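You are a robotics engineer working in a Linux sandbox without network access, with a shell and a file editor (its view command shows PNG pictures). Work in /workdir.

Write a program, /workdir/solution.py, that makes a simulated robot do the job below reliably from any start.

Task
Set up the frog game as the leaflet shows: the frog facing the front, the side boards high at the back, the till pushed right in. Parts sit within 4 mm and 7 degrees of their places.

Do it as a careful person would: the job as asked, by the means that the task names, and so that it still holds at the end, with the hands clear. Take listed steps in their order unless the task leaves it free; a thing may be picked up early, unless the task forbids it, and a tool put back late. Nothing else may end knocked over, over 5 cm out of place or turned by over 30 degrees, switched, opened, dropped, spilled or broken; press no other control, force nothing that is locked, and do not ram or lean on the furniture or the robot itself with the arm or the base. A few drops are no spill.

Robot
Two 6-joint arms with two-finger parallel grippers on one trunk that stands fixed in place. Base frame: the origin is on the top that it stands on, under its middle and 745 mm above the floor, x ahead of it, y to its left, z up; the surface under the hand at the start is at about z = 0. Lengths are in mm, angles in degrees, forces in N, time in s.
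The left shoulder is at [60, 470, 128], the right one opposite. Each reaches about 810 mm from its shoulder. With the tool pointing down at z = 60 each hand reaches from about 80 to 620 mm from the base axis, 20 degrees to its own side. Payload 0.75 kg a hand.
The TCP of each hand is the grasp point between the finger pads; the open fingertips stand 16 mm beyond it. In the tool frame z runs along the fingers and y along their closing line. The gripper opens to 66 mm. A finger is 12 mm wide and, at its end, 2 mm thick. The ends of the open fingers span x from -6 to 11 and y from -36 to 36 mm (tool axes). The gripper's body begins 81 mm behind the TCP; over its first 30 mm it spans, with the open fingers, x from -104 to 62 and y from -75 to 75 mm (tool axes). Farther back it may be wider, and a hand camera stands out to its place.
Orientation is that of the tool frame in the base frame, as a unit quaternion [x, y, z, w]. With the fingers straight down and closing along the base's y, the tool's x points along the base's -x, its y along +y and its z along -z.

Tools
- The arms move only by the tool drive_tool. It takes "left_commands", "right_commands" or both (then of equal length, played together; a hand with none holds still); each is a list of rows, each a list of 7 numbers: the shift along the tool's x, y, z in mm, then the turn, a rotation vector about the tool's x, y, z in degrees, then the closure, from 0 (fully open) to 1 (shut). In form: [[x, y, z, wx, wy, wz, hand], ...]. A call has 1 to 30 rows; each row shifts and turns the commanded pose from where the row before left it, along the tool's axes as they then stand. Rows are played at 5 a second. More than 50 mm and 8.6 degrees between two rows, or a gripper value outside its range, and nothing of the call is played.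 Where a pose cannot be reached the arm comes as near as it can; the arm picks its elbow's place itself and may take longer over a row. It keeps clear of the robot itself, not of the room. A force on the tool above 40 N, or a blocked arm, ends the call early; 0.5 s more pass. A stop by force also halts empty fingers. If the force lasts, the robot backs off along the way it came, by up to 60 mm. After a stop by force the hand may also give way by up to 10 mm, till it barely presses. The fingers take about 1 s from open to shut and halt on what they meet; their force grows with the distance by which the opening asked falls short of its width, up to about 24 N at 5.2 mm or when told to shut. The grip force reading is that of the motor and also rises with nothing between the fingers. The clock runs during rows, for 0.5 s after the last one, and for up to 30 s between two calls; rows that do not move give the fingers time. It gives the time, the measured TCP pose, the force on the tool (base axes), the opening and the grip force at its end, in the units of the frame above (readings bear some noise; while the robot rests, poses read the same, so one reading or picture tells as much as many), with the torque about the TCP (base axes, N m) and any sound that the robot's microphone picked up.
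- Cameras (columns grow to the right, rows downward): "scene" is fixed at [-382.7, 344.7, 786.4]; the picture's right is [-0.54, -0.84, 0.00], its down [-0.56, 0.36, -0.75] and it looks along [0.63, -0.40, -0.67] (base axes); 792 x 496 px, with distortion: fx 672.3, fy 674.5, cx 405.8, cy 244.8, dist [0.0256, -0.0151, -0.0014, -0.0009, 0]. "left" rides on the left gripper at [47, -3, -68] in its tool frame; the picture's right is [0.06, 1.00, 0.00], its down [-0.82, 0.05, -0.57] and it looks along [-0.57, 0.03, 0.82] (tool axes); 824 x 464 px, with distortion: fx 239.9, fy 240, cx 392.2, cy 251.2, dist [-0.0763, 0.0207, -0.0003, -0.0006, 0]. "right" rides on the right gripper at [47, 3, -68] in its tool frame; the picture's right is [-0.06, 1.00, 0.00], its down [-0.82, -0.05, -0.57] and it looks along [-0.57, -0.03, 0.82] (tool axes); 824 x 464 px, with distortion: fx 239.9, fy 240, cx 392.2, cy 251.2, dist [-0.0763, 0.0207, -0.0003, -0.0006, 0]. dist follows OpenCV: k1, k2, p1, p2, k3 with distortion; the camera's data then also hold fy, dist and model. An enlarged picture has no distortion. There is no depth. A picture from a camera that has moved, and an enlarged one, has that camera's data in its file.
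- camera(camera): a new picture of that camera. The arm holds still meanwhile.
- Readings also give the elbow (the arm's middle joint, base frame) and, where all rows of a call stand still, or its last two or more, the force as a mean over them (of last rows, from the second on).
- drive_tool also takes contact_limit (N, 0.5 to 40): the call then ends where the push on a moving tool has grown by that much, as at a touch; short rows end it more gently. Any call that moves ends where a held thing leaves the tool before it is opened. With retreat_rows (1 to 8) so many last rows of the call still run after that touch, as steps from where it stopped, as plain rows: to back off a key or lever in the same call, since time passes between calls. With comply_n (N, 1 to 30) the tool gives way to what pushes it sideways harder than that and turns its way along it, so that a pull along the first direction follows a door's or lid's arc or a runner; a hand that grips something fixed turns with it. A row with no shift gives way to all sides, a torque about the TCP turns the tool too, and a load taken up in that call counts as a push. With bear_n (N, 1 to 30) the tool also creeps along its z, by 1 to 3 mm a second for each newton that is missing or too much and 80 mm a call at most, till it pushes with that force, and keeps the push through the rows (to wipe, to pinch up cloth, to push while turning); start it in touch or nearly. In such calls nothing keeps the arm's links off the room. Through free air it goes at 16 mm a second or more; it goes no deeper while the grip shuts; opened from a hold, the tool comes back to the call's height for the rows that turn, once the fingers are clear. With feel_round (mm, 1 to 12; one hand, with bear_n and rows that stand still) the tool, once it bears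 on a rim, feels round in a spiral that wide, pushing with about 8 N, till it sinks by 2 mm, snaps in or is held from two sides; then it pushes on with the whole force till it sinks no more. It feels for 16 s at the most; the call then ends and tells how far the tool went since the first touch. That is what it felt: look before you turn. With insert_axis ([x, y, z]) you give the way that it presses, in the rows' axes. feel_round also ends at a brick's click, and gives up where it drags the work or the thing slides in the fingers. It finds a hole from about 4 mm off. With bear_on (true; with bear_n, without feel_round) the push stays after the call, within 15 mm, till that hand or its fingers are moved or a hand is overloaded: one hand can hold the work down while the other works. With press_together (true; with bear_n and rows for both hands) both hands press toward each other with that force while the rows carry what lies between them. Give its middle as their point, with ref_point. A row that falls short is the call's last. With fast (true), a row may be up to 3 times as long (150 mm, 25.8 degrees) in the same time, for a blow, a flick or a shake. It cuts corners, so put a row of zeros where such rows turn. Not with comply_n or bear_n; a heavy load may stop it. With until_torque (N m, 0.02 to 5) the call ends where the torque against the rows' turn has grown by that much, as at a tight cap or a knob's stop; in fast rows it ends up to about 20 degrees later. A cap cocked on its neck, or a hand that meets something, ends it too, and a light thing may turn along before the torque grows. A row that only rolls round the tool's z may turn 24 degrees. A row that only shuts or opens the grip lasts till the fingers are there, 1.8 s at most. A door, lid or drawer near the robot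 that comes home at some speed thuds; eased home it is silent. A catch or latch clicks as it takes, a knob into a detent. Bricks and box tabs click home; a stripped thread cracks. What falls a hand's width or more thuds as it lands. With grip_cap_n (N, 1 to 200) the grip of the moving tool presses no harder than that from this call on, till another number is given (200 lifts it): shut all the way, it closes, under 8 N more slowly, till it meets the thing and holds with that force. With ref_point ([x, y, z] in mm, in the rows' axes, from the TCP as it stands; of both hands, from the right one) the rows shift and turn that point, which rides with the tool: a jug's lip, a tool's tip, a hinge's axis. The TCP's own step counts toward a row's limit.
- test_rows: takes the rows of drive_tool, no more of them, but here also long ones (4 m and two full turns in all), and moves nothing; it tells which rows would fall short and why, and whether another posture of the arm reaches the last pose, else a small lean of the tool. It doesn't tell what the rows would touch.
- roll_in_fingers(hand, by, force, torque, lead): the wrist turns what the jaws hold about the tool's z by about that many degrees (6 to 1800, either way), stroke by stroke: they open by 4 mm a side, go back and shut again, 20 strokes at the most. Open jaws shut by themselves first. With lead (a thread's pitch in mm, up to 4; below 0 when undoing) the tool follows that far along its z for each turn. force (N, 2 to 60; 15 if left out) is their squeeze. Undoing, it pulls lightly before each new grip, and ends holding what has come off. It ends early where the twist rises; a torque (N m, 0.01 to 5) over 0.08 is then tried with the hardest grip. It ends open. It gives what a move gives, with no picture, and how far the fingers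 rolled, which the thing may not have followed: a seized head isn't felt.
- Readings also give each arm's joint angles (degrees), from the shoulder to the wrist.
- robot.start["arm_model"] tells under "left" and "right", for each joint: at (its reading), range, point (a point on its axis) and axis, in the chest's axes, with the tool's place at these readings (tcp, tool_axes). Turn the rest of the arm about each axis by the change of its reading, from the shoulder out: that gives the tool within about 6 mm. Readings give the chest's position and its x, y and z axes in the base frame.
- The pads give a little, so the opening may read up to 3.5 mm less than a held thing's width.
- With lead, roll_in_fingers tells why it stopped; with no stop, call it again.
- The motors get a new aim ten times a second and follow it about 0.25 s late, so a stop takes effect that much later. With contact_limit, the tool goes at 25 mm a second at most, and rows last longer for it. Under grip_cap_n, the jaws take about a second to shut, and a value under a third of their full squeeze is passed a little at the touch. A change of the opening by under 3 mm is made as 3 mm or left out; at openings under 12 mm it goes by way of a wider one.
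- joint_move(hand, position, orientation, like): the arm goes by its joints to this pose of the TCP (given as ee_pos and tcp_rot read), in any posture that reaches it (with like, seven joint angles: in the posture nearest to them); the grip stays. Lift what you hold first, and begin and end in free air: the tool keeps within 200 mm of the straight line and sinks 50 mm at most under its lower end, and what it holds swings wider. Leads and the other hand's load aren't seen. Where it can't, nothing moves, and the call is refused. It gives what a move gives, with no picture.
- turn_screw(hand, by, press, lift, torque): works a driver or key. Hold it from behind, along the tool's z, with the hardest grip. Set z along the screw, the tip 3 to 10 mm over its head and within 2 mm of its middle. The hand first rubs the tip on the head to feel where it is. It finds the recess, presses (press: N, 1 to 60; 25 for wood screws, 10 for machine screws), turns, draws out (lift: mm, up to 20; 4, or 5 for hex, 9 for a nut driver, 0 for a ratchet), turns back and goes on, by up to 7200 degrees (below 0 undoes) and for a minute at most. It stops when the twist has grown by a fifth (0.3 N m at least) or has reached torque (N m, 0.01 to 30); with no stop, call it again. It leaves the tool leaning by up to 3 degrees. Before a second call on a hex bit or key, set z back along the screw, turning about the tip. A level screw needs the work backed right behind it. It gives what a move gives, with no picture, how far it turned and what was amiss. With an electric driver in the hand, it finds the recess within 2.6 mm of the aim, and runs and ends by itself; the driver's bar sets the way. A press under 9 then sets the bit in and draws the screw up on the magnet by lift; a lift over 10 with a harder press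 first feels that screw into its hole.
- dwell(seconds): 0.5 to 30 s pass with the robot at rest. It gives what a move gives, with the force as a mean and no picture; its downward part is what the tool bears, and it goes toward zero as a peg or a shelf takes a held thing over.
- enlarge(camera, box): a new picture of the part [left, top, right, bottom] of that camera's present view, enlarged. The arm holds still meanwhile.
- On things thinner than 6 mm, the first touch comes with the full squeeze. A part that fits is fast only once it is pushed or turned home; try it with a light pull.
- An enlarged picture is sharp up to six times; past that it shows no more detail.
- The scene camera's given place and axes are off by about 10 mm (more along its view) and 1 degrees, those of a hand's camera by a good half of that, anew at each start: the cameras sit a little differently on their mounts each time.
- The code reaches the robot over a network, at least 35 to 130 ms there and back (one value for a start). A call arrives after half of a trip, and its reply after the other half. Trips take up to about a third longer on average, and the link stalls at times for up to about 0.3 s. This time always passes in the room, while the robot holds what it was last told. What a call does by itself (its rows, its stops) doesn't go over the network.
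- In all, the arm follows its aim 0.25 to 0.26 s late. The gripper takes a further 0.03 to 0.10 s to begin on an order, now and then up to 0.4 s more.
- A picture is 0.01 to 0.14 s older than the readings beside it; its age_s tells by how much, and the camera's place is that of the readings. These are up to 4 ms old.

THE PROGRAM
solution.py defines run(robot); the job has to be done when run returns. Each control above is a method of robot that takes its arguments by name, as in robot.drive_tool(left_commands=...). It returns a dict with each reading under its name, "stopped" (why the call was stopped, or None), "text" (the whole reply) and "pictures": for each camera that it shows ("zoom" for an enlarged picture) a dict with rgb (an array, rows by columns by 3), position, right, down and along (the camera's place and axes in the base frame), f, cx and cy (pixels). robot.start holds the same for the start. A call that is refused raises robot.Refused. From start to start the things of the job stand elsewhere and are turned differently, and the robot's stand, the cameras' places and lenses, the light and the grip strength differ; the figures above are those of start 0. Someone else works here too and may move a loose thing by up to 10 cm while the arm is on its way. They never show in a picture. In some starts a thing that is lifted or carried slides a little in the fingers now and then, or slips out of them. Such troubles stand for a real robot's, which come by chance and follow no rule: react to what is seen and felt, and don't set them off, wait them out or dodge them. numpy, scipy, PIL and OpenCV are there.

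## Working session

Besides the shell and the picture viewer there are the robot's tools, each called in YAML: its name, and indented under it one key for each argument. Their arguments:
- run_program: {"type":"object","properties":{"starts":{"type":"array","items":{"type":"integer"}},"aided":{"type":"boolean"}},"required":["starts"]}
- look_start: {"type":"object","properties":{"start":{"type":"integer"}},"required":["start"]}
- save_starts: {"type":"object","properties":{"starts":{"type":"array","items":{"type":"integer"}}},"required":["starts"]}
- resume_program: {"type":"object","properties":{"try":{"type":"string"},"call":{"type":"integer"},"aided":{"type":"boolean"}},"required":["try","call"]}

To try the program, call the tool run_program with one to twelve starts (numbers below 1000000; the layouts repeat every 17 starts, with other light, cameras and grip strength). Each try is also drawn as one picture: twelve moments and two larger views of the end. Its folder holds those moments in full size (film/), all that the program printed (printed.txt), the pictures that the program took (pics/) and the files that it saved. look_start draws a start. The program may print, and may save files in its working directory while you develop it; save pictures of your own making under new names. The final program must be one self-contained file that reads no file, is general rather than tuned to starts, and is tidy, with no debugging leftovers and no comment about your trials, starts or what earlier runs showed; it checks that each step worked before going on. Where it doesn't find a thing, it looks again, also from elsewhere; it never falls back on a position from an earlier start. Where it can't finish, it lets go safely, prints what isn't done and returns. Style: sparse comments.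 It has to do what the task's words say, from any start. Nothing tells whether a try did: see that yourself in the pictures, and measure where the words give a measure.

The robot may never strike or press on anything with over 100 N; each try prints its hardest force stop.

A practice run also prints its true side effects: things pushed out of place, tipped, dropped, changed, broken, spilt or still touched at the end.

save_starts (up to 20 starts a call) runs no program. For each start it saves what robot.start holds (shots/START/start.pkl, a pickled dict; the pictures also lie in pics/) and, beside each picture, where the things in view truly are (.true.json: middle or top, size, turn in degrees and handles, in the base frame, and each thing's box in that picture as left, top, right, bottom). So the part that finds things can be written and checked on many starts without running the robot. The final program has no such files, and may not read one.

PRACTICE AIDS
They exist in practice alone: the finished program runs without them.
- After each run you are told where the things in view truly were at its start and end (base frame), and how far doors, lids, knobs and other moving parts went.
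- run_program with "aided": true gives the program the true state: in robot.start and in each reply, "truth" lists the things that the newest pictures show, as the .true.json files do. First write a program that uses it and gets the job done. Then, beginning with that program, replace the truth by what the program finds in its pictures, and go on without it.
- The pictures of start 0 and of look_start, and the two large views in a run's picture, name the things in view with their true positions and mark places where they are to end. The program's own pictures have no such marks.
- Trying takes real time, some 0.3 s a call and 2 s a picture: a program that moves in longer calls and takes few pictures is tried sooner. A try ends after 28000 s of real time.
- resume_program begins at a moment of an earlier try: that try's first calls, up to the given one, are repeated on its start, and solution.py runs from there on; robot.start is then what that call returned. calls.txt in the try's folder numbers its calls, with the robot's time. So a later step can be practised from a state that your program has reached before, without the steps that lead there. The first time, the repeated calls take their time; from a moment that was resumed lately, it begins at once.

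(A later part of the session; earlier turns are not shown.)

```bash
cd /workdir; cat src/g_parts.py src/h_table.py
```

```text
# ---------------------------------------------------------------- the parts, their grasps and their ways in

LEANS, ALL_ROUND = range(-40, 41, 10), range(-170, 181, 10)
ALONG, ACROSS = (90, -90), (0, 180)


class Grasp:
    """A tool pose in a part's frame, the width that the jaws meet there, and how little it is liked."""

    def __init__(self, T, width, opening, cost):
        self.T, self.width, self.opening, self.cost = T, width, opening, cost

    def squared(self, hold):
        """A part's pose in the tool's frame, once the pads have centred it and set it straight."""
        return to_pose(to_vec(hold @ self.T) * [1, 0, 1, 0, 1, 0]) @ inv(self.T)


def grasps(model, site, depth, yaws, width, opening, cost=0.0, leans=LEANS):
    """Grasps down the site's z axis, with the pads on the site and the fingertips depth beyond it."""
    found, fingers = [], finger_model(width + 4)
    for yaw, lean in product(yaws, leans):
        T = site @ down(0, 0, 0, yaw, lean) @ shift(-3, 0, depth - 16 - 0.07 * min(abs(lean), 40))
        P = apply(inv(T), model.skin)
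        if BODY.distance(P) > 6 and fingers.distance(P) > 0:
            found.append(Grasp(T, width, opening, cost + 0.3 * abs(lean)))
    return found


class Part:
    """seat: its place on the cabinet. way: the poses by which it gets there, from the seat.

    keys: its points that have to meet the cabinet. rest: how it stands before the job.
    passing: the grasps for moving it elsewhere first. views: pictures of it, where it lies askew.
    """

    def __init__(self, name, model, hand, seat, way, keys, grasps, rest=np.eye(4), twofold=True):
        self.name, self.model, self.hand, self.way, self.rest = name, model, hand, way, rest
        self.grasps = self.passing = grasps
        self.seats = [seat, seat @ turn(z=180)][:1 + twofold]
        self.seat, self.keys, self.play = seat, np.array(keys, float), 3.2
        self.yaws, self.tumbles = range(0, 180 if twofold else 360, 15), model.tumbles()
        self.T, self.views = None, []
        self.lost, self.racked, self.seated = True, False, False

    def note(self, T, views=()):
        self.T, self.views, self.lost = T, list(views), False


def board(name, model, hand, seat, slot, grasps, passing):
    """One end goes in first and is brought up to the end of its slot; then the other end fits."""
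    end = model.bounds[1, 0]
    tilted = lambda x, z: shift(end + x, 0, z) @ turn(y=np.degrees(7.5 / end)) @ shift(-end)
    way = [tilted(-3.7, 38), tilted(-3.7, 23), tilted(2, 23), shift(3, 0, 21), shift(z=-2)]
    part = Part(name, model, hand, seat, way, [(-end, 0, 0), (end, 0, 0)], grasps, shift(0, slot, 9), model is BACK)
    part.passing, part.play, part.racked = passing, 6.5, True
    part.tumbles = [model.grounded(turn(x=lean)) for lean in range(-90, 91, 18)]
    return part


def side_board(side, x, slot):
    faces = grasps(SIDE, shift(8, 0, 49), 14, ACROSS, 6, 26)
    faces += grasps(SIDE, shift(-36, 0, 40), 13, [180], 6, 26, leans=(30, 35, 40))
    passing = grasps(SIDE, shift(64, 0, 61), 14, [0], 6, 26, leans=(15, 20))
    for (along, width), face in product(((-22, 56), (-50, 50)), (90, -90)):
        edges = shift(along, 0, width / 2) @ turn(y=-6.4) @ turn(x=face)
        passing += grasps(SIDE, edges, 4, ACROSS, width, 66, 20 - 0.5 * along, (-20, 0, 20))
    return board(f"{side} side board", SIDE, side, flat(x, 0, 90, TOP), slot, faces, passing)


def bridge(side, x):
    choice = grasps(BRIDGE, shift(z=37), 19, ACROSS, 18, 40)
    choice += grasps(BRIDGE, shift(z=19), 6, ALONG, 45, 62, 20, range(-110, 111, 10))
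    for leg in (-21, 21):
        choice += grasps(BRIDGE, shift(leg, 0, 16), 8, ACROSS, 18, 36, 25, ALL_ROUND)
    return Part(f"{side} bridge", BRIDGE, "right", shift(x, -60, TOP), lowered(17, 4.5, -2), ends(29), choice)


def till():
    """Its right back corner goes in first and is brought up to the bay's wall; then the left one fits."""
    cornered = lambda x, y, yaw, z=4.5: flat(50 + x, y, yaw, z) @ shift(-50, -84)
    way = [cornered(-4, -7, 6), cornered(-4, 10, 6), cornered(2.3, 10, 6), cornered(1.7, 24, 0), cornered(0, 53, 0, 2)]
    right, left = (grasps(TILL, shift(20 * s, -4, 30), 12, ACROSS, 8, 28)
                   + grasps(TILL, shift(48 * s, 18, 27), 12, ALONG, 4, 24, 10) for s in (1, -1))
    part = Part("till", TILL, "right", shift(0, -110, 9), way, [(-50, 84, 0), (50, 84, 0)], right, twofold=False)
    part.passing = right + left
    return part


def ends(x):
    return [(-x, 0, 0), (x, 0, 0)]


def lowered(*heights):
    return [shift(z=z) for z in heights]


def game_parts():
    """The parts in the leaflet's order."""
    frog = Part("frog", FROG, "right", shift(0, 35, TOP), lowered(17, 4.5, -2), ends(20),
                grasps(FROG, shift(z=7), 4, ALONG, 54, 66, 0, ALL_ROUND)
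                + grasps(FROG, shift(z=7), 4, ACROSS, 56, 66, 25, ALL_ROUND), twofold=False)
    wheel = Part("paddle wheel", WHEEL, "right", shift(0, -60, TOP + 24), lowered(27, 15, 6, -2), ends(21),
                 grasps(WHEEL, shift(), 9, ALONG, 58, 66, 0, range(-70, 71, 10))
                 + grasps(WHEEL, shift(), 12, ACROSS, 29, 48, 15, range(-70, 71, 10)), shift(z=14.5))
    tops = [g for x, z in ((0, 101), (30, 98), (-30, 98), (55, 94), (-55, 94))
            for g in grasps(BACK, shift(x, 0, z), 14, ACROSS, 6, 26, 0.25 * abs(x))]
    back = board("back board", BACK, "left", shift(0, 100.2, TOP), -42, tops, [])
    return [frog, wheel, bridge("left", -85), bridge("right", 85), back,
            side_board("right", 131.1, 0), side_board("left", -131.1, 42), till()]


# ---------------------------------------------------------------- what is where, and getting about

def room(things, P):
    return min(model.distance(apply(inv(T), P), 60) for model, T in things)


def crowding(things, P, wanted=15):
    """A cost that grows as the points come near things."""
    gaps = np.array([room([thing], P) for thing in things])
    return (2 * np.maximum(wanted - gaps, 0) + 30 * np.maximum(2 - gaps, 0)).sum()


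def cheapest(options, *extras):
    """Of (cost, choice) pairs the choice that costs least once the extra costs are added, or None."""
    least, best = np.inf, None
    for cost, choice in sorted(options, key=lambda o: o[0]):
        for extra in extras:
            cost += extra(choice) if cost < least else 0
        if cost < least:
            least, best = cost, choice
    return best


def level(T):
    return flat(*T[:2, 3], yaw_of(T))


class Table:
    """Keeps track of the things on the table, and moves the arms among them."""

    def __init__(self, robot):
        self.right, self.left = self.arms = Arm(robot, "right"), Arm(robot, "left")
        self.cabinet = self.leaflet = self.rack = None
        self.parts, self.astray, self.random = game_parts(), False, np.random.default_rng(0)
        self.boards, self.till = self.parts[4:7], self.parts[7]

    def other(self, arm):
        return self.left if arm is self.right else self.right

    def lying(self, but=None):
        return [p for p in self.parts if not p.lost and p not in (but, self.left.held, self.right.held)]

    def things(self, but=None):
        """Models and poses of all that stands on the table."""
        fixed = [(CABINET, self.cabinet), (MAST, np.eye(4)), (LEAFLET, self.leaflet), (RACK, self.rack)]
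        return [t for t in fixed if t[1] is not None] + [(p.model, p.T) for p in self.lying(but)]

    def obstacles(self, but=None):
        return self.things(but) + [(ARM_FOOT, shift(*a.shoulder[:2])) for a in self.arms]

    def move_cabinet(self, T):
        for part in self.parts:
            if part.seated:
                part.T = T @ inv(self.cabinet) @ part.T
        self.cabinet = T

    def route(self, arm, goal, margins=(25, 25, 18, 14, 10, 10)):
        """The shortest free way to these joint angles by scattered stops, or None. Each round adds stops."""
        body, things = arm.body(), self.obstacles() + self.other(arm).things() + [(TABLE, np.eye(4))]
        clearance = lambda q: room(things, arm.points(q, body))
        place = lambda q: np.r_[arm.fk(q)[:3, 3], 2 * q]
        ends = [(place(q), clearance(q)) for q in (arm.aim, goal)]
        free = lambda q: clearance(q) > min([margin] + [c - 2 + 0.3 * max(norm(place(q) - p) - 50, 0) for p, c in ends])
        random, stops, edges = self.random, [arm.aim, goal], {}
        new = [shift(z=z) @ arm.fk(q) for q in stops for z in (40, 80, 130, 190)]
        for margin in margins if ends[1][1] > 2 else ():
            for q in random.dirichlet((0.7, 0.7, 0.3), 50) @ [arm.aim, goal, arm.reach(arm.berth)]:
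                new.append(shift(*random.uniform((-90, -90, 0), (90, 90, 170))) @ arm.fk(q))
            for q in [arm.aim, goal] * 15:
                new.append(shift(*random.uniform((-70, -70, 0), (70, 70, 120))) @ arm.fk(q) @ turn(*random.normal(0, 12, 3)))
            stops, new = stops + [q for q in map(arm.solve, new) if q is not None and free(q)], []
            P = np.array([place(q) for q in stops])
            cost = (norm(P - P[:, None]) + 40) * (1 + bool(arm.held) * (P[:, 2] + P[:, 2:3]) / 400)
            for (i, j), ok in edges.items():
                cost[i, j] *= 1 if ok else np.inf
            for _ in range(250):
                before, way = dijkstra(cost, indices=1, return_predecessors=True)[1], [0]
                while before[way[-1]] >= 0:
                    way.append(before[way[-1]])
                if way[-1] != 1:
                    break
                for i, j in set(zip(way, way[1:])) - set(edges):
                    between = np.linspace(stops[i], stops[j], int(norm(P[i] - P[j]) / 25) + 3)[1:-1]
                    edges[i, j] = edges[j, i] = all(map(free, random.permutation(between)))
                    if not edges[i, j]:
                        cost[i, j] = cost[j, i] = np.inf
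                        break
                else:
                    log("  route", arm.hand, margin, [arm.fk(stops[k])[:3, 3].round() for k in way[1:]])
                    return [q for i, j in zip(way, way[1:]) for q in arm.sweep(stops[i], stops[j], 35)]

    def travel(self, arm, goal):
        path = self.route(arm, arm.reach(goal))
        if not path:
            raise Trouble(f"the {arm.hand} arm has no free way")
        arm.play(path)

    def park(self, arm):
        if norm(arm.T[:3, 3] - arm.berth[:3, 3]) > 30:
            self.travel(arm, arm.berth)

    def watch(self, arm, model, T, axis, things, target):
        """Brings the camera to where it sees the model at T well, as nearly along the axis as may be."""
        P = apply(T, model.skin[::len(model.skin) // 150 + 1])
        arm.opening, options = 40, []
        body = arm.body()
        for distance in 0.4 * np.ptp(model.bounds[:, 0]) + np.array([175, 235]):
            for yaw in range(-160, 161, 20):
                for lean in (-50, -35, -15, 25, 50):
                    goal = arm.gaze(target, distance, yaw, lean)
                    q = arm.solve(goal)
                    clearance = -1 if q is None else room(things, arm.points(q, body))
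                    if clearance < 22:
                        continue
                    camera = goal @ arm.mount.T
                    eye, (x, y, z) = camera[:3, 3], apply(inv(camera), P).T
                    seen = (np.abs(x) < 1.3 * z) & (y > -0.9 * z) & (y < -0.12 * z)
                    for other, at in things:
                        if other not in (model, ARM_FOOT):
                            seen &= other.cast(apply(inv(at), eye), (P - eye) @ at[:3, :3])[0] > 0.98
                    worth = 100 * seen.mean() * (0.4 + abs(unit(target - eye) @ axis)) * 220 / norm(target - eye)
                    options.append((0.6 * max(45 - clearance, 0) + 0.05 * abs(yaw) - worth, yaw, lean, goal))
        for cost, yaw, lean, goal in sorted(options, key=lambda o: o[0])[:4]:
            log("  watch", arm.hand, cost, yaw, lean)
            path = self.route(arm, arm.solve(goal))
            if path:
                return arm.play(path)
        raise Trouble(f"the {arm.hand} camera cannot get a view")

    # ------------------------------------------------------------ looking

    def look(self, arm, things):
        """A picture in which these things hide what lies behind them."""
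        view = arm.look()
        for model, T in things + self.other(arm).things():
            if model is not RACK:
                view.add(model, [Frame(T)], fitted=False)
        return view

    def views_of(self, target, things):
        """Pictures of a place from two sides, by a free hand."""
        arm = min(self.arms, key=lambda a: 1e3 * bool(a.held) - a.side * target[1])
        self.park(self.other(arm))
        arm.opening, views = 40, []
        for yaw in wrap(self.random.uniform(-60, 60) + np.array([-50, 50, 130, -130])):
            q = arm.solve(arm.gaze(np.r_[target, 40], 290, yaw, -8))
            path = q is not None and len(views) < 2 and self.route(arm, q)
            if path:
                arm.play(path)
                views.append(self.look(arm, things))
        return views

    def supported(self, model):
        """A test of whether the model can lie at a pose, on the table or on the cabinet."""
        def test(T):
            x, y, _ = middle = apply(T, model.middle)
            over = (np.abs(apply(inv(self.cabinet), middle)[:2]) < (142, 112)).all()
            return -50 < x < 600 and abs(y) < 600 and over == (apply(T, model.points)[:, 2].min() > TOP / 2)
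        return test

    def survey(self, wanted):
        """Looks over the table on the right for the leaflet and for parts that stand upright."""
        arm = self.right
        arm.opening = 40
        for target, yaw in (((330, -280), 140), ((310, -340), 30), ((170, -290), 40), ((390, -240), 60)):
            missing = [p for p in wanted if p.lost]
            if not missing and self.leaflet is not None:
                return
            self.travel(arm, arm.gaze(np.r_[target, 0], 300, yaw, 10))
            view = self.look(arm, self.things())
            if self.leaflet is None:
                self.leaflet = find_leaflet(view)
                if self.leaflet is not None:
                    view.add(LEAFLET, [Frame(self.leaflet)], fitted=False)
            for part in missing:
                log(" ", part.name)
                T = spot([view], part.model, [part.rest], part.yaws, self.supported(part.model), ON_TABLE)
                if T is not None:
                    part.note(T)
                    view.add(part.model, [Frame(T)], fitted=False)
            show(view, "survey")

    def find_rack(self):
        """Finds the boards that still stand in their rack."""
        arm, boards = self.left, [p for p in self.boards if p.racked]
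        model = Model([Solid(apply(p.rest, p.model.points), p.model.solid_colours[0]) for p in boards[::-1]])
        arm.opening = 40
        self.park(self.right)
        for target, yaw in (((290, 240), -50), ((290, 260), 130), ((400, 280), -40), ((180, 250), -20), ((300, 380), 90)):
            self.travel(arm, arm.gaze(np.r_[target, 40], 320, yaw, 0))
            view = self.look(arm, [t for t in self.things() if not any(t[1] is p.T for p in boards)])
            T = spot([view], model, [np.eye(4)], range(0, 360, 10), self.supported(model), ON_TABLE)
            if T is not None:
                show(view, "rack", model, T)
                self.rack = T
                for part in boards:
                    part.note(T @ part.rest)
                return

    def find(self, part):
        """Looks for a part, however it lies: first where it was last, then all over the table."""
        if part.racked:
            self.find_rack()
        places = [(300, -280), (230, 0), (300, 280), (430, 0), (120, -250), (120, 250), (300, -470), (300, 470)]
        if part.T is not None:
            last = apply(part.T, part.model.middle)[:2]
            places = [last, last] + sorted(places, key=lambda p: norm(p - last))
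        rests = [shift(z=z) @ T for z in (0, TOP + 3) for T in part.tumbles]
        for place in places if part.lost else ():
            views = self.views_of(place, self.things())
            T = spot(views, part.model, rests, part.yaws, self.supported(part.model), ANYHOW)
            for view in views:
                show(view, "find", part.model, T)
            if T is not None:
                alike = [T @ turn(x=a) for a in range(0, 360, 90 if part.model is WHEEL else 360)]
                return part.note(min(alike, key=tilt_of), views)
        if part.lost:
            raise Trouble(f"the {part.name} was not found")

    def find_cabinet_again(self):
        for _ in range(3):
            views = self.views_of(self.cabinet[:2, 3], [(MAST, np.eye(4))])
            T = spot(views, CABINET, [np.eye(4)], yaw_of(self.cabinet) + np.arange(-60, 61, 10), lambda T: True, ON_TABLE)
            if T is not None:
                self.astray = False
                return self.move_cabinet(level(T))
        self.astray = False

    def refit(self, arm, part):
        """Measures a lying part anew from where the arm stands."""
        view = self.look(arm, self.things(but=part))
        for earlier in part.views:
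            earlier.chain[0].sigma = np.repeat((2, 0.4), 3)
        met, T = measure(part.views + [view], part.model, part.T, ANYHOW if part.views else ON_TABLE, (14, 8, 4, 3, 2), 300)
        if part.views:
            met = min(met, measure([view], part.model, T, ON_TABLE, (2,))[0] + 0.1)
        log("refit", part.name, met, to_vec(inv(part.T) @ T))
        show(view, "refit", part.model, T)
        if met < 0.45:
            part.lost = True
            raise Trouble(f"the {part.name} is not where it was")
        part.note(arm.T @ inv(view.chain[0].T) @ T, part.views and part.views[-3:] + [view])

    def sight(self, arms, part=None, loose=1):
        """Measures the cabinet, and a part on it or in the first arm's hand, as that arm's readings have them."""
        arm, views = arms[0], [a.look() for a in arms]
        tool, cabinet = views[0].chain[0], Frame(level(self.cabinet), (2 * loose, 2 * loose, 0.3, 0.05, 0.05, 0.7 * loose))
        for view, a in zip(views, arms):
            for p in self.lying(but=part):
                view.add(p.model, [cabinet, Frame(inv(self.cabinet) @ p.T)] if p.seated else [Frame(p.T)], False)
            view.add(MAST, [], False)
            if a is not arm:
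                view.add(finger_model(arm.width), [tool]).add(BODY, [tool], False)
        if arm.held:
            pads = shift(3, 0, 8)
            thin = arm.grasp.width < 10
            slip = Frame(np.eye(4), (4, 0.1, 4, 0.1, 6, 0.1) if thin else (4, 0.3, 4, 0.7, 6, 0.7))
            chain = [tool, Frame(pads), slip, Frame(inv(pads) @ (arm.grasp.squared(arm.hold) if thin else arm.hold))]
        elif part:
            slip = Frame(np.eye(4), (3, 3))
            chain = [cabinet, Frame(inv(self.cabinet) @ part.T), slip]
        for view in views:
            view.add(CABINET, [cabinet])
            if part:
                view.add(part.model, chain)
        reaches = (16, 10, 6, 3, 2, 2)
        met = fit(views, reaches, 300)
        if met[CABINET][0] < 0.6:
            starts = [level(self.cabinet) @ flat(x, y, yaw) for x, y, yaw in [(0, 0, 0), *(12, 12, 5) * np.r_[np.eye(3), -np.eye(3)]]]
            best_fit(views, cabinet, starts, reaches, loyalty=0.12)
            met = fit(views, reaches[2:], 300)
        if part and arm.held and met[part.model][0] < 0.55:
            starts = [shift(x, 0, z) @ turn(y=a) for x, z, a in [(0, 0, 0), *(8, 8, 14) * np.r_[np.eye(3), -np.eye(3)]]]
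            best_fit(views, slip, starts, reaches, loyalty=0.06)
            met = fit(views, reaches[2:], 300)
        seen = arm.T @ inv(tool.T)
        log("sight", [(round(float(s), 2), n) for s, n in met.values()], "cab", to_vec(inv(self.cabinet) @ seen @ cabinet.T)[[0, 1, 2, 5]],
            "slip", to_vec(slip.T) if part else "")
        for view in views:
            show(view, "sight")
        if met[CABINET][0] < 0.45 and met[CABINET][1] > 40:
            self.astray = True
            raise Trouble("the cabinet is not where it was")
        self.move_cabinet(seen @ cabinet.T)
        if part:
            if met[part.model][0] < 0.4:
                part.lost = not arm.held
                raise Trouble(f"the {part.name} is not where it should be")
            part.T = seen @ chained(chain)
            if arm.held:
                arm.hold = inv(arm.T) @ part.T
```

```bash
cd /workdir; cat src/i_game.py
```

```text
# ---------------------------------------------------------------- handling the parts

class Hands(Table):
    """Picks parts up, passes them on, and puts them in their seats."""

    def taking_cost(self, arm, part, grasp, things):
        tool = part.T @ grasp.T
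        cost = grasp.cost + arm.strain([tool, above(tool, 70)]) if tool[2, 2] < -0.2 else np.inf
        if cost < np.inf:
            hand = arm.hand_points(grasp.opening)
            tips = hand[:, 2] > 0
            cost += crowding(things + [(TABLE, np.eye(4))], apply(tool, hand[~tips]))
            cost += crowding(things, apply(tool, hand[tips]), 7)
        return cost

    def seating(self, arm, part, tool, opening):
        """The cost of seating the part with the tool at this pose in its frame, and the better seat."""
        hand, things, options = arm.hand_points(opening), self.obstacles(part), []
        for seat in part.seats:
            first, last = (self.cabinet @ seat @ part.way[k] @ tool for k in (0, -1))
            cost = arm.strain([shift(z=30) @ first, first, last])
            if cost < np.inf:
                P = np.vstack([apply(T, hand[hand[:, 2] < 0]) for T in (first, last)])
                cost += crowding(things, P) if room(things, P) > 1 and MAST.distance(P) > 10 else np.inf
            options.append((cost, seat))
        return min(options, key=lambda o: o[0])

    def choose(self, part, arms, things, direct=True, indirect=True):
        """The best arm and grasp: one that leads straight to the seat, or else one for moving the part."""
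        options = []
        for arm in arms:
            for grasp in part.grasps if direct else ():
                cost = self.taking_cost(arm, part, grasp, things) + 40 * (arm.hand != part.hand)
                if cost < np.inf:
                    options.append((cost + self.seating(arm, part, grasp.T, grasp.opening)[0], arm, grasp))
            for grasp in part.passing if indirect else ():
                askew = 0 if part in self.boards else 180 - tilt_of(grasp.T)
                options.append((self.taking_cost(arm, part, grasp, things) + 110 + 0.6 * askew, arm, grasp))
        cost, arm, grasp = min(options, key=lambda o: o[0], default=(np.inf, None, None))
        if cost == np.inf:
            raise Trouble(f"there is no grasp for the {part.name}")
        log("plan", part.name, cost, arm.hand, grasp.T[:3, 3], to_vec(inv(turn(y=180)) @ grasp.T)[3:], grasp.width)
        return arm, grasp

    def close_on(self, arm, part, grasp):
        arm.grasp, hold = grasp, inv(arm.T) @ part.T
        arm.grip(0)
        log("grasp off", to_vec(hold @ grasp.T), "width", arm.width)
        if not arm.holds():
            part.lost = not self.other(arm).held
            raise Trouble(f"the {part.name} was not gripped")
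        arm.held, arm.hold = part, grasp.squared(hold)
        part.racked, part.views = False, []

    def let_go(self, arm):
        part, arm.held = arm.held, None
        part.T = arm.T @ arm.hold
        arm.grip(min(arm.grasp.opening, arm.grasp.width + 12))
        arm.rise(40)
        arm.bias = np.zeros(6)

    def pick(self, part, direct=True):
        """Lifts the part and returns the arm that has it."""
        grasp = None
        try:
            for _ in range(4):
                before = part.T
                arm, grasp = self.choose(part, self.arms, self.obstacles(part), direct)
                self.park(self.other(arm))
                arm.opening = grasp.opening
                self.travel(arm, above(part.T @ grasp.T, 65))
                self.refit(arm, part)
                if norm(to_vec(inv(before) @ part.T)) < 8:
                    break
            arm.approach(above(part.T @ grasp.T, 35))
            self.refit(arm, part)
            arm.go(part.T @ grasp.T, 8)
            self.close_on(arm, part, grasp)
        except Trouble:
            for other in set(part.grasps + part.passing) if grasp else ():
                other.cost += 25 * np.exp(-(norm(to_vec(inv(grasp.T) @ other.T)) / 20) ** 2)
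            raise
        arm.rise(50)
        return arm

    def set_down(self, arm, things=()):
        """Puts the held part on a free patch of the table, as nearly upright as may be; a board as nearly flat."""
        part, things, body = arm.held, self.obstacles() + list(things), arm.body()
        now, hand = arm.T @ arm.hold, arm.hand_points(arm.grasp.opening)
        T = turn(x=90) if part in self.boards else np.eye(4)
        axis = unit(np.cross((T @ inv(arm.hold))[:3, 2], (0, 0, -1)))
        for tilt in range(0, 180, 3):
            tool = part.model.grounded(turn(*tilt * axis) @ T) @ inv(arm.hold)
            if apply(tool, hand[hand[:, 2] < 0])[:, 2].min() > 6 and tool[2, 2] < -0.6:
                break
        options = []
        for x, y, yaw in product(range(200, 440, 30), range(190, 460, 30), range(-180, 180, 45)):
            goal = flat(x, y * arm.side, yaw_of(now) + yaw) @ tool
            options.append((0.1 * norm(goal[:2, 3] - now[:2, 3]) + 0.2 * abs(yaw), goal))
        goal = cheapest(options, lambda G: arm.strain([G, shift(z=70) @ G]), lambda G: crowding(things, apply(G, body), 40))
        if goal is None:
            raise Trouble(f"there is no room for the {part.name}")
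        log("set down", part.name, tilt, goal[:3, 3])
        self.travel(arm, shift(z=45) @ goal)
        arm.go(shift(z=-2) @ goal, 8)
        self.let_go(arm)
        part.T, part.lost = flat(*(goal @ arm.hold)[:2, 3], yaw_of(goal @ arm.hold)) @ part.rest, tilt > 0

    def hand_over(self, giver):
        """Passes a board to the other hand, clear of the table's things, and returns that arm."""
        part, taker, things = giver.held, self.other(giver), self.obstacles()
        direct = taker.hand == part.hand
        in_hand = [(model, inv(giver.T @ giver.hold) @ T) for model, T in giver.things()[:3]]
        choice = [g for g in (part.grasps if direct else part.passing) if g.width < 10
                  and (not direct or self.seating(taker, part, g.T, g.opening)[0] < np.inf)]
        grasp = min(choice, key=lambda g: g.cost + crowding(in_hand, apply(g.T, taker.hand_points(g.opening)), 25))
        holds = ((giver, inv(giver.hold), giver.body()), (taker, grasp.T, taker.hand_points(grasp.opening)))
        options = [(0.1 * z + 0.03 * abs(y) + 0.03 * abs(abs(yaw) - 90) + 0.7 * abs(roll), flat(x, y, yaw, z) @ turn(x=roll))
                   for x, y, z, yaw, roll in product((170, 210, 250, 290), (-40, 0, 40), (135, 160, 185, 210),
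                                                     range(-170, 180, 20), range(-45, 46, 15))]
        T = cheapest(options, lambda T: sum(a.strain([T @ G, above(T @ G, 70)]) for a, G, _ in holds),
                     lambda T: sum(crowding(things, apply(T @ G, P), 35) for _, G, P in holds))
        if T is None:
            raise Trouble(f"the hands cannot meet to pass the {part.name}")
        log("meeting", T[:3, 3], yaw_of(T), tilt_of(T))
        at_meeting = giver.things(giver.solve(T @ inv(giver.hold)))
        self.watch(taker, part.model, T, T[:3, 1], things + at_meeting + giver.things(), apply(T, (0, 0, 30)))
        self.travel(giver, T @ inv(giver.hold))
        self.sight([giver, taker], part)
        giver.go(T @ inv(giver.hold), 15)
        self.sight([giver, taker], part)
        _, grasp = self.choose(part, [taker], things + giver.things()[:3], direct, not direct)
        taker.opening = grasp.opening
        self.travel(taker, above(part.T @ grasp.T, 60))
        taker.approach(above(part.T @ grasp.T, 35))
        taker.go(part.T @ grasp.T, 8)
        self.close_on(taker, part, grasp)
        self.let_go(giver)
        self.park(giver)
        return taker

    def off_course(self, part, step=np.eye(4)):
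        """How far the part's keys are from where this step of its way wants them, in the seat's axes."""
        return apply(inv(self.cabinet @ part.seat) @ part.T, part.keys) - apply(step, part.keys)

    def sits(self, part, slack=0.0):
        misses = [apply(inv(self.cabinet) @ part.T, part.keys) - apply(seat, part.keys) for seat in part.seats]
        log("sits", part.name, min(misses, key=lambda m: norm(m).max()).ravel())
        return norm(np.array(misses)).max(1).min() < part.play + slack

    def follow(self, arms, part, step, slack):
        """Takes the held part to a step of its way, with a second push if it lags a little. Tells whether it got there."""
        x, _, z = apply(step, part.keys[1]) - part.keys[1]
        arm, pressing, push = arms[0], (max(x, 0), 0, min(z, 0)), np.zeros(3)
        for allowed in (slack - 1, slack):
            arm.go(self.cabinet @ part.seat @ shift(*push) @ step @ inv(arm.hold), 5)
            self.sight(arms, part)
            lags = self.off_course(part, step) + pressing
            log("step", lags.ravel(), arm.force)
            lag = max(np.maximum(lags, (-np.inf, -np.inf, 0)), key=norm)
            if not allowed < norm(lag) < 7.8:
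                break
            push = -np.clip(lag, -3, 3)
        return norm(lag) < slack

    def insert(self, arms, part, aside):
        """Lines the held part up and takes it along its way. Where it doesn't get in, it comes back out."""
        arm, done = arms[0], False
        first, *steps = [shift(*aside) @ step for step in part.way]
        for _ in range(3):
            arm.approach(self.cabinet @ part.seat @ first @ inv(arm.hold), apply(arm.hold, part.keys), 1.0)
            self.sight(arms, part)
            miss = self.off_course(part, first)
            log("lined up", miss.ravel(), aside)
            if norm(miss[:, :2]).max() < 1.3 and np.abs(miss[:, 2]).max() < 3:
                break
        outside = arm.fk(arm.aim)
        try:
            done = all(self.follow(arms, part, step, 6.5 if step is steps[-1] else 4.4) for step in steps)
        finally:
            if not done and arm.holds():
                arm.go(outside, 8)
        return done

    def place(self, arm, part):
        arms, T = [arm, self.other(arm)], self.cabinet @ part.seat @ part.way[0]
        tool, path = T @ inv(arm.hold), None
        things = [t for G in (tool, shift(z=30) @ tool, self.cabinet @ part.seat @ part.way[-1] @ inv(arm.hold))
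                  for t in arm.things(arm.reach(G))]
        target = apply(T, (part.keys.mean(0) + part.model.skin.mean(0)) / 2)
        watch = lambda: self.watch(arms[1], part.model, T, tool[:3, 1], self.obstacles() + things + arm.things(), target)
        if abs(arm.T[1, 3]) > 150:
            watch()
            path = self.route(arm, arm.reach(shift(z=30) @ tool))
        if path:
            arm.play(path)
        else:
            self.park(arms[1])
            self.travel(arm, shift(z=30) @ tool)
            watch()
        self.sight(arms, part)
        if not any(self.insert(arms, part, aside) for aside in ((0, 0), (0, 0), (0, -1), (0, 1), (-1, 0))):
            raise Trouble(f"the {part.name} does not go in")
        self.let_go(arm)
        if part is self.till:
            self.push_home(arms)
        else:
            self.sight(arms, part)

    def in_bay(self):
        miss = self.off_course(self.till)
        return not self.till.lost and miss[:, 1].min() > -76 and np.abs(miss[:, [0, 2]]).max() < 12

    def push_home(self, arms):
        """Pushes at the till's front with the shut fingers till it meets the cabinet."""
        arm, till = arms[0], self.till
        arm.opening, seat, options = 0, self.cabinet @ till.seat, []
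        hand, things = arm.hand_points(0), self.obstacles(till) + arms[1].things()
        for yaw, lean in product((0, 90, 180, -90), range(-20, 21, 10)):
            tool = down(26, 0, 20, yaw, lean) @ shift(-3, 0, -16)
            P = apply(tool, hand)
            tool = shift(y=-8 - P[P[:, 2] < 42, 1].max()) @ tool
            ends = [seat @ shift(y=y) @ tool for y in (self.off_course(till)[:, 1].min() - 14, 0)]
            cost = arm.strain([shift(z=z) @ G for G in ends for z in (0, 60)])
            options.append((cost + crowding(things, np.vstack([apply(G, hand) for G in ends]), 25), tool))
        tool = min(options, key=lambda o: o[0])[1]
        at = lambda y, z=0: self.cabinet @ till.seat @ shift(0, y, z) @ tool
        for beyond in (3, 6, 10):
            out = self.off_course(till)[:, 1].min() - 12
            arm.opening = 0
            self.travel(arm, at(out, 50))
            arm.go(at(out), 10)
            arm.go(at(beyond), 4)
            short = (inv(self.cabinet) @ (arm.T - at(0)))[1, 3]
            log("pushed", to_vec(inv(at(0)) @ arm.T), arm.force, short)
            arm.go(at(min(short, 0) - 15), 8)
            arm.rise(50)
            till.T = self.cabinet @ till.seat @ shift(y=min(short, 0))
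            arm.grip(40)
            self.sight(arms, till)
            if self.off_course(till)[:, 1].min() > -1.5:
                return


# ---------------------------------------------------------------- the job

POST, PIVOT = np.array([131.1, -84.5, TOP + 22]), np.array([-54.0, 35.0])
UP = np.array([0, 0, 1])


class Game(Hands):
    def turned(self, angle):
        """The cabinet as it stands after a pull at its front right post has turned it by the angle."""
        return self.cabinet @ shift(*PIVOT) @ turn(z=angle) @ shift(*-PIVOT)

    def watch_cabinet(self, arm, things):
        self.watch(arm, CABINET, self.cabinet, UP, self.obstacles() + things, apply(self.cabinet, TOP * UP))

    def turn_cabinet(self, wanted):
        """Turns the cabinet by its front right post till wanted(), the angle still to go, is used up."""
        arm, options = self.right, []
        for grasp in grasps(CABINET, shift(*POST), 10, ALONG, 15, 32, leans=range(-30, 31, 10)):
            ends = [T @ grasp.T for T in (self.cabinet, self.turned(wanted()))]
            cost = grasp.cost + arm.strain([shift(z=z) @ G for G in ends for z in (0, 70)])
            options.append((cost + crowding(self.obstacles(), apply(ends[0], HAND), 25), grasp))
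        grasp = arm.grasp = min(options, key=lambda o: o[0])[1]
        self.park(self.left)
        arm.opening = grasp.opening
        self.travel(arm, shift(z=70) @ self.cabinet @ grasp.T)
        self.watch_cabinet(self.left, [t for a in (0, wanted()) for t in arm.things(arm.reach(self.turned(a) @ grasp.T))]
                           + arm.things())
        self.sight(self.arms)
        arm.approach(shift(z=40) @ self.cabinet @ grasp.T)
        arm.go(self.cabinet @ grasp.T, 8)
        arm.grip(0)
        log("post", arm.width, wanted())
        if not arm.holds():
            raise Trouble("the cabinet's post was not gripped")
        lever = POST[:2] - PIVOT
        for _ in range(14):
            angle = np.clip(wanted(), -7, 7)
            if abs(angle) < 1:
                break
            goal, before = self.turned(angle) @ grasp.T, arm.T[:3, 3]
            goal[:3, 3] += arm.fk(arm.aim)[:3, 3] - (self.cabinet @ grasp.T)[:3, 3]
            arm.go(goal, 6)
            dx, dy, _ = (arm.T[:3, 3] - before) @ self.cabinet[:3, :3]
            self.move_cabinet(self.turned(np.degrees((lever[0] * dy - lever[1] * dx) / (lever @ lever))))
            self.sight(self.arms, loose=3)
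            log("turned", angle, self.cabinet[:2, 3], yaw_of(self.cabinet), arm.force, arm.T[:3, 3] - arm.fk(arm.aim)[:3, 3])
        arm.go(arm.T, 6)
        arm.grip(grasp.opening)
        arm.rise(70)
        self.sight(self.arms, loose=3)

    def clear_lane(self):
        """The robot's own mast may stand where the till has to start from; then the cabinet is turned away."""
        till = self.till
        lane = np.vstack([apply(till.seat @ step, TILL.skin) for step in till.way])

        def wanted(gap=12):
            return next((a for a in range(45) if MAST.distance(apply(self.turned(a), lane)) > gap), 45)

        if wanted(8) > 0:
            swept = [(CABINET, self.turned(a)) for a in np.linspace(0, wanted() + 3, 5)]
            if room(swept, apply(till.T, TILL.skin)) < 30:
                self.set_down(self.pick(till, direct=False), swept)
            self.turn_cabinet(wanted)

    def turn_back(self, start):
        """Brings the cabinet back near to where it stood, as far as the mast lets it."""
        knob = apply(self.till.seat, TILL.skin)

        def wanted(distance=36, angle=20):
            near = lambda T: norm(T[:2, 3] - start[:2, 3]) < distance and abs(yaw_of(inv(start) @ T)) < angle
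            stop = lambda T: near(T) or MAST.distance(apply(T, knob)) < 8
            return next((a for a in range(0, -45, -1) if stop(self.turned(a))), 0)

        if wanted(43, 25) < 0:
            self.turn_cabinet(wanted)

    def fit_in(self, part):
        """Takes the part one stage on, from wherever it is."""
        arm = next((a for a in self.arms if a.held), None)
        if arm is None:
            if part.lost:
                self.find(part)
                part.seated = self.sits(part)
            if part is self.till and self.in_bay():
                self.park(self.left)
                self.watch(self.left, TILL, part.T, UP, self.obstacles() + self.right.things(), part.T[:3, 3])
                self.push_home(self.arms)
                part.seated = self.sits(part)
                return
            if part.seated:
                return
            if part is self.till:
                self.clear_lane()
            arm = self.pick(part)
        cost, part.seat = self.seating(arm, part, inv(arm.hold), arm.grasp.opening)
        if cost < np.inf:
            self.place(arm, part)
            part.seated = self.sits(part)
            part.lost = not (part.seated or part is self.till)
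        elif part in self.boards and part.passing:
            self.hand_over(arm)
        else:
            self.set_down(arm)

    def recover(self):
        """Takes stock after a trouble and gets the hands clear. Small parts are put down for a new grasp."""
        for arm in self.arms:
            arm.read(arm.robot.dwell(seconds=1))
            if arm.held and not arm.holds():
                part, arm.held = arm.held, None
                part.T = arm.T @ arm.hold
                part.lost = not (part is self.till and self.in_bay())
        for arm in self.arms:
            close = arm.opening == 0 or room(self.things(), apply(arm.T, arm.body())) < 40
            if not arm.held:
                arm.grip(min(arm.width + 14, OPEN))
            if close:
                arm.rise(70)
        for arm in self.arms:
            if not arm.held:
                self.park(arm)
        if self.astray:
            self.find_cabinet_again()
        for arm in self.arms:
            if arm.held and arm.held not in self.boards:
                self.set_down(arm)

    def attempt(self, step, *args):
        """Runs a step, and recovers if it fails. Tells whether it went without trouble."""
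        for action in [lambda: step(*args)] + [self.recover] * 3:
            try:
                action()
                return action != self.recover
            except Trouble as trouble:
                print(str(trouble)[:150])
                log("TROUBLE" + "2" * (action == self.recover), trouble)
        return False

    def inspect(self):
        """Looks at the game from both sides and notes which parts have left their places."""
        for arm in self.arms:
            self.park(arm)
        for arm in self.arms:
            self.watch_cabinet(arm, self.other(arm).things())
        for part in self.parts:
            if part.seated and part is not self.till:
                try:
                    self.sight(self.arms, part)
                    part.lost = not self.sits(part, 2.5)
                except Trouble:
                    part.lost = True
                part.seated = not part.lost

    def free_hands(self):
        for arm in self.arms:
            if arm.held:
                self.set_down(arm)

    def assemble(self):
        start = self.cabinet = calibrate(self.arms)
        self.attempt(self.survey, self.parts[:4] + [self.till])
        self.attempt(self.find_rack)
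        for _ in range(3):
            for part in self.parts:
                failures = 0
                for _ in range(10):
                    if not part.seated and failures < 5:
                        log("=====", part.name)
                        failures += not self.attempt(self.fit_in, part)
                any(self.attempt(self.free_hands) for _ in range(3))
            any(self.attempt(self.turn_back, start) for _ in range(2))
            log("===== inspect")
            self.attempt(self.inspect)
            if all(part.seated for part in self.parts):
                break
        log("cabinet moved", to_vec(inv(start) @ self.cabinet))


def run(robot):
    game = Game(robot)
    try:
        game.assemble()
    except Trouble as trouble:
        print(trouble)
    for arm in game.arms:
        game.attempt(game.park, arm)
    missing = [part.name for part in game.parts if not part.seated]
    print("Not in place: " + ", ".join(missing) if missing else "The frog game is set up.")
    return game  # DEV
```

```bash
cd /workdir; cat dev/rec.py dev/summ.py build.sh tools/strip.py; ls runs | tail -30; ls shots | head -40; du -sh runs; df -h . | tail -1
```

```text
"""development recorder: patches fg with logging"""
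from vz import *
import fg, time
T0=[0]; LOG=[]; SHOTS=[]; MOVES=[]
def log(*a):
    with open('log.txt','a') as f: print(*[np.round(x,2) if isinstance(x,(float,np.floating)) else x for x in a],file=f)
fg.log=log
_look=fg.Arm.look; _play=fg.Arm.play; TAG=['']
def look(self,*a,**k):
    v=_look(self,*a,**k)
    SHOTS.append(dict(tag=TAG[0],hand=self.hand,q=self.q-self.offsets,T=self.T,mount=self.mount.T,width=self.width,truth=self.robot.last.get('truth'),n=self.robot.n))
    v.n=self.robot.n
    return v
def play(self,path):
    try: _play(self,path)
    except fg.Trouble as t:
        log('STOP',self.robot.n,self.hand,t,'|',' '.join(l for l in self.robot.lastdrive['text'].split('\n') if not l.startswith(('left_','right_','chest')))[:300]); raise
    finally:
        MOVES.append((self.hand,self.robot.n,self.aim.copy(),self.q.copy(),self.bias.copy(),self.lead.copy(),self.force))
fg.Arm.look=look; fg.Arm.play=play
class Spy:
    def __init__(s,r): s._r=r; s.start=r.start; s.Refused=r.Refused; s.n=0; s.last=r.start
    def __getattr__(s,k):
        f=getattr(s._r,k)
        def g(**kw):
            s.n+=1; s.last=f(**kw)
            if k=='drive_tool': s.lastdrive=s.last
            if 't' in s.last: T0[0]=s.last['t']
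            return s.last
        return g
def dump(**k): pickle.dump(dict(shots=SHOTS,moves=MOVES,**k),open('data.pkl','wb'))

def show(v,tag,model=None,T=None):
    if T is not None: v.add(model,[Frame(T)])
    os.makedirs('v',exist_ok=True); im=draw(v,1,most=500)
    if T is not None: v.things.pop()
    pass; cv2.imwrite(f'v/{v.n:03d}_{tag}.jpg',im[...,::-1],[1,88])
    log('   [',v.n,tag,'] t',T0[0])
import os
fg.show=show
def main(robot):
    t0=time.time(); robot=Spy(robot); G=[]; init=fg.Game.__init__; fg.Game.__init__=lambda s,r:(G.append(s),init(s,r))[1]
    try: fg.run(robot)
    except Exception:
        import traceback; log(traceback.format_exc()); raise
    finally:
        g=G[0]; dump(C=g.cabinet,start={k:v for k,v in robot.start.items() if k!='pictures'},offsets={a.hand:a.offsets for a in (g.left,g.right)},mounts={a.hand:a.mount.T for a in (g.left,g.right)})
        print(round(time.time()-t0),'s real')
"""summary of a run: python summ.py 023"""
import sys,glob,re,pickle,numpy as np
sys.path.insert(0,'/workdir/dev')
for run in sorted(glob.glob(f'/workdir/runs/{sys.argv[1]}_*'),key=lambda r:int(r.split('start')[1])):
    L=open(run+'/log.txt').read(); out=[]; cur='';n=''
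    for l in L.split('\n'):
        if l.startswith('====='): cur=l[6:]
        elif l.startswith('   ['): n=l.split()[1]
        elif l.startswith(('TROUBLE','FORCED')): out.append(f'\n    {cur}@{n}: '+re.sub(r'stopped in row|; the comm.*|\(the read.*|the |arm was stopped:|\((left|right) hand\)','',l)[:100])
        elif l.startswith('set down') and 'till' not in l: out.append('\n    '+l)
        elif l.startswith(('Traceback','cabinet moved')): out.append(' | '+l[:60])
    P=open(run+'/printed.txt').read().strip().split('\n')
    print(run.split('start')[1],f'(L{int(run.split("start")[1])%17})',[l for l in P if l.startswith(('Not in','The frog game'))],re.findall(r'\] t ([\d.]+)',L)[-1:],*out)
#!/bin/bash
cd /workdir; cat src/[a-z]_*.py > dev/fg.py
"""writes the self-contained program: python tools/strip.py OUT"""
import ast,glob,sys,re
src=''.join(open(f).read() for f in sorted(glob.glob('/workdir/src/[a-z]_*.py')))
lines=src.split('\n'); drop=set()
def dev(n):
    if isinstance(n,ast.Expr) and isinstance(n.value,ast.Call) and getattr(n.value.func,'id','') in ('log','show'): return True
    if isinstance(n,ast.For) and all(dev(b) for b in n.body): return True
    return isinstance(n,ast.stmt) and n.lineno==n.end_lineno and lines[n.lineno-1].endswith('# DEV')
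for n in ast.walk(ast.parse(src)):
    if isinstance(n,ast.stmt) and dev(n): drop|=set(range(n.lineno-1,n.end_lineno))
out='\n'.join(l for i,l in enumerate(lines) if i not in drop).rstrip()+'\n'
assert not re.search(r'\b(log|show)\(',out.replace('np.log(','')) and 'DEV' not in out
compile(out,'x','exec'); open(sys.argv[1],'w').write(out); print(len(out.split('\n')),'lines')
022_start342
022_start360
022_start378
022_start396
022_start414
022_start432
023_start500
023_start501
023_start502
023_start503
023_start504
023_start505
023_start506
023_start507
023_start508
023_start509
023_start510
023_start511
024_start512
024_start513
024_start514
024_start515
024_start516
024_start520
024_start523
024_start529
024_start530
024_start531
024_start532
024_start533
0
1
10
11
12
13
14
15
16
2
3
4
5
6
7
8
9
5.1G	runs
/dev/vda        252G  6.9G   75G   9% /
```

```bash
cd /workdir; ls runs/024_start516 runs/024_start516/pics | head -30; cat runs/024_start516/printed.txt | tail -20
```

```text
runs/024_start516:
data.pkl
film
film.png
log.txt
pics
printed.txt
solution.py

runs/024_start516/pics:
000_left.json
000_left.png
000_right.json
000_right.png
000_scene.json
000_scene.png
    ~~~~~~^^
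  File "/workdir/dev/fg.py", line 1773, in <lambda>
    for action in [lambda: step(*args)] + [self.recover] * 3:
                           ~~~~^^^^^^^
  File "/workdir/dev/fg.py", line 1204, in park
    self.travel(arm, arm.berth)
    ~~~~~~~~~~~^^^^^^^^^^^^^^^^
  File "/workdir/dev/fg.py", line 1200, in travel
    arm.play(path)
    ~~~~~~~~^^^^^^
  File "/workdir/dev/rec.py", line 15, in play
    try: _play(self,path)
         ~~~~~^^^^^^^^^^^
  File "/workdir/dev/fg.py", line 788, in play
    step = inv(self.command) @ self.order(q)
           ~~~^^^^^^^^^^^^^^
  File "/workdir/dev/fg.py", line 42, in inv
    return pose(-T[:3, :3].T @ T[:3, 3], T[:3, :3].T)
                 ~^^^^^^^^
TypeError: 'NoneType' object is not subscriptable
```

save_starts:
  starts: [700,701,702,703,704,705,706,707,708,709,710,711,712,713,714,715,716,717,718,719]

```text
shots/700: start.pkl, pics/000_scene.true.json, pics/000_right.true.json, pics/000_left.true.json
shots/701: start.pkl, pics/000_scene.true.json, pics/000_right.true.json, pics/000_left.true.json
shots/702: start.pkl, pics/000_scene.true.json, pics/000_right.true.json, pics/000_left.true.json
shots/703: start.pkl, pics/000_scene.true.json, pics/000_right.true.json, pics/000_left.true.json
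shots/704: start.pkl, pics/000_scene.true.json, pics/000_right.true.json, pics/000_left.true.json
shots/705: start.pkl, pics/000_scene.true.json, pics/000_right.true.json, pics/000_left.true.json
shots/706: start.pkl, pics/000_scene.true.json, pics/000_right.true.json, pics/000_left.true.json
shots/707: start.pkl, pics/000_scene.true.json, pics/000_right.true.json, pics/000_left.true.json
shots/708: start.pkl, pics/000_scene.true.json, pics/000_right.true.json, pics/000_left.true.json
shots/709: start.pkl, pics/000_scene.true.json, pics/000_right.true.json, pics/000_left.true.json
shots/710: start.pkl, pics/000_scene.true.json, pics/000_right.true.json, pics/000_left.true.json
shots/711: start.pkl, pics/000_scene.true.json, pics/000_right.true.json, pics/000_left.true.json
shots/712: start.pkl, pics/000_scene.true.json, pics/000_right.true.json, pics/000_left.true.json
shots/713: start.pkl, pics/000_scene.true.json, pics/000_right.true.json, pics/000_left.true.json
shots/714: start.pkl, pics/000_scene.true.json, pics/000_right.true.json, pics/000_left.true.json
shots/715: start.pkl, pics/000_scene.true.json, pics/000_right.true.json, pics/000_left.true.json
shots/716: start.pkl, pics/000_scene.true.json, pics/000_right.true.json, pics/000_left.true.json
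shots/717: start.pkl, pics/000_scene.true.json, pics/000_right.true.json, pics/000_left.true.json
shots/718: start.pkl, pics/000_scene.true.json, pics/000_right.true.json, pics/000_left.true.json
shots/719: start.pkl, pics/000_scene.true.json, pics/000_right.true.json, pics/000_left.true.json
```

```bash
cd /workdir; cat dev/off.py dev/vz.py | head -120; cat runs/024_start516/pics/000_left.json; ls shots/0 shots/0/pics
```

```text
from vz import *
import fg
fg.log=fg.show=lambda *a: None
class Rob: pass
def load(run):
    d=pickle.load(open(run+'/data.pkl','rb')); d['run']=run
    for s,f in zip(d['shots'],[f for f in sorted(glob.glob(run+'/pics/*.png'),key=lambda f:int(f.split('/')[-1].split('_')[0])) if '/000_' not in f]): s['file']=f
    return d
def pic(d,s): return loadpic(s['file'])
def arms(d):
    r=Rob(); r.start=dict(d['start'],pictures={h:loadpic(f"{d['run']}/pics/000_{h}.png") for h in ('left','right')})
    return {h:Arm(r,h) for h in ('right','left')}
def view(d,s,final=False):
    v=View(pic(d,s),[Frame(s['T'],(0.7,0.15)),Frame(s['mount'])]); v.add(finger_model(s['width']),v.chain[:1],False); v.balance(); return v
RUNS=sorted(glob.glob('/workdir/runs/01[45]_*'))
NAMES={'brass frog':(FROG,0,(0,2.5,0)),'paddle wheel':(WHEEL,90,(0,0,14.5)),'little bridge':(BRIDGE,0,(0,0,0)),'token till':(TILL,0,(0,-28,0)),'arched back board':(BACK,0,(0,0,9)),'sloping side board':(SIDE,0,(0,0,9)),'frog game cabinet':(CABINET,0,(0,0,0))}
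def truths(d):
    c=[t for t in d['truth'] if 'cabinet' in t['name']][0]; o=d['C'][:2,3]-c['centre'][:2]; out=[]
    for t in d['truth']:
        if t['name'] in NAMES:
            m,dy,p=NAMES[t['name']]; out.append((t['name'],m,d['C'] if m is CABINET else flat(*(o+t['centre'][:2]),t['yaw']+dy)@shift(*p)))
    return out
import sys,json,pickle,glob; sys.path.insert(0,'/workdir/dev')
from fg import *
import fg
np.set_printoptions(suppress=True,precision=2,linewidth=220)
def loadpic(path):
    p=json.load(open(path[:-4]+'.json')); p['rgb']=cv2.imread(path)[...,::-1].copy(); return p
def draw(v,scale=2,crop=None,allm=True,gain=1.0,most=1500):
    im=np.clip(v.rgb*gain,0,255).astype(np.uint8)
    x0=y0=0
    if crop is not None:
        x0,y0,x1,y1=[int(a) for a in crop]; x0=max(x0,0); y0=max(y0,0); im=im[y0:y1,x0:x1]
    im=cv2.resize(im,None,fx=scale,fy=scale,interpolation=cv2.INTER_CUBIC)
    for model,chain,fitted in v.things:
        if not (fitted or allm) or len(model.edges)==0: continue
        P,n,c,cr=v.outline(model,chain,most)
        if not len(P): continue
        uv=(v.project(apply(v.relative(chain),P))-[x0,y0]+0.5)*scale-0.5
        for u,k in zip(uv,cr):
            cv2.circle(im,(int(round(u[0]*16)),int(round(u[1]*16))),10,(0,255,255) if k else ((255,0,255) if fitted else (80,160,255)),-1,cv2.LINE_AA,4)
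    return im
def around(v,model,chain,m=12):
    uv=v.project(apply(v.relative(chain),model.points)); return np.r_[np.maximum(uv.min(0)-m,0),np.minimum(uv.max(0)+m,v.size)]
def tile(ims,cols,out='/tmp/a.png',labels=None):
    w=max(i.shape[1] for i in ims); h=max(i.shape[0] for i in ims)
    W=np.zeros((h*((len(ims)+cols-1)//cols),w*cols,3),np.uint8)
    for k,i in enumerate(ims):
        W[(k//cols)*h:(k//cols)*h+i.shape[0],(k%cols)*w:(k%cols)*w+i.shape[1]]=i
        if labels: cv2.putText(W,str(labels[k]),((k%cols)*w+4,(k//cols)*h+14),0,0.45,(255,255,0),1)
    cv2.imwrite(out,W[...,::-1])
def fitcrop(v,model,chain,size=520,**kw):
    b=around(v,model,chain); s=size/max(b[2]-b[0],b[3]-b[1],1)
    return draw(v,s,b,**kw)
{"position": [274.8, 141.2, 304.8], "right": [-0.0564, 0.9984, 0.0121], "down": [0.8226, 0.0396, 0.5673], "along": [0.5658, 0.042, -0.8234], "f": 239.9, "cx": 392.2, "cy": 251.2, "fy": 240.0, "dist": [-0.0763, 0.0207, -0.0003, -0.0006, 0], "model": "radial", "age_s": 0.026}shots/0:
pics
start.pkl

shots/0/pics:
000_left.json
000_left.png
000_left.true.json
000_right.json
000_right.png
000_right.true.json
000_scene.json
000_scene.png
000_scene.true.json
```

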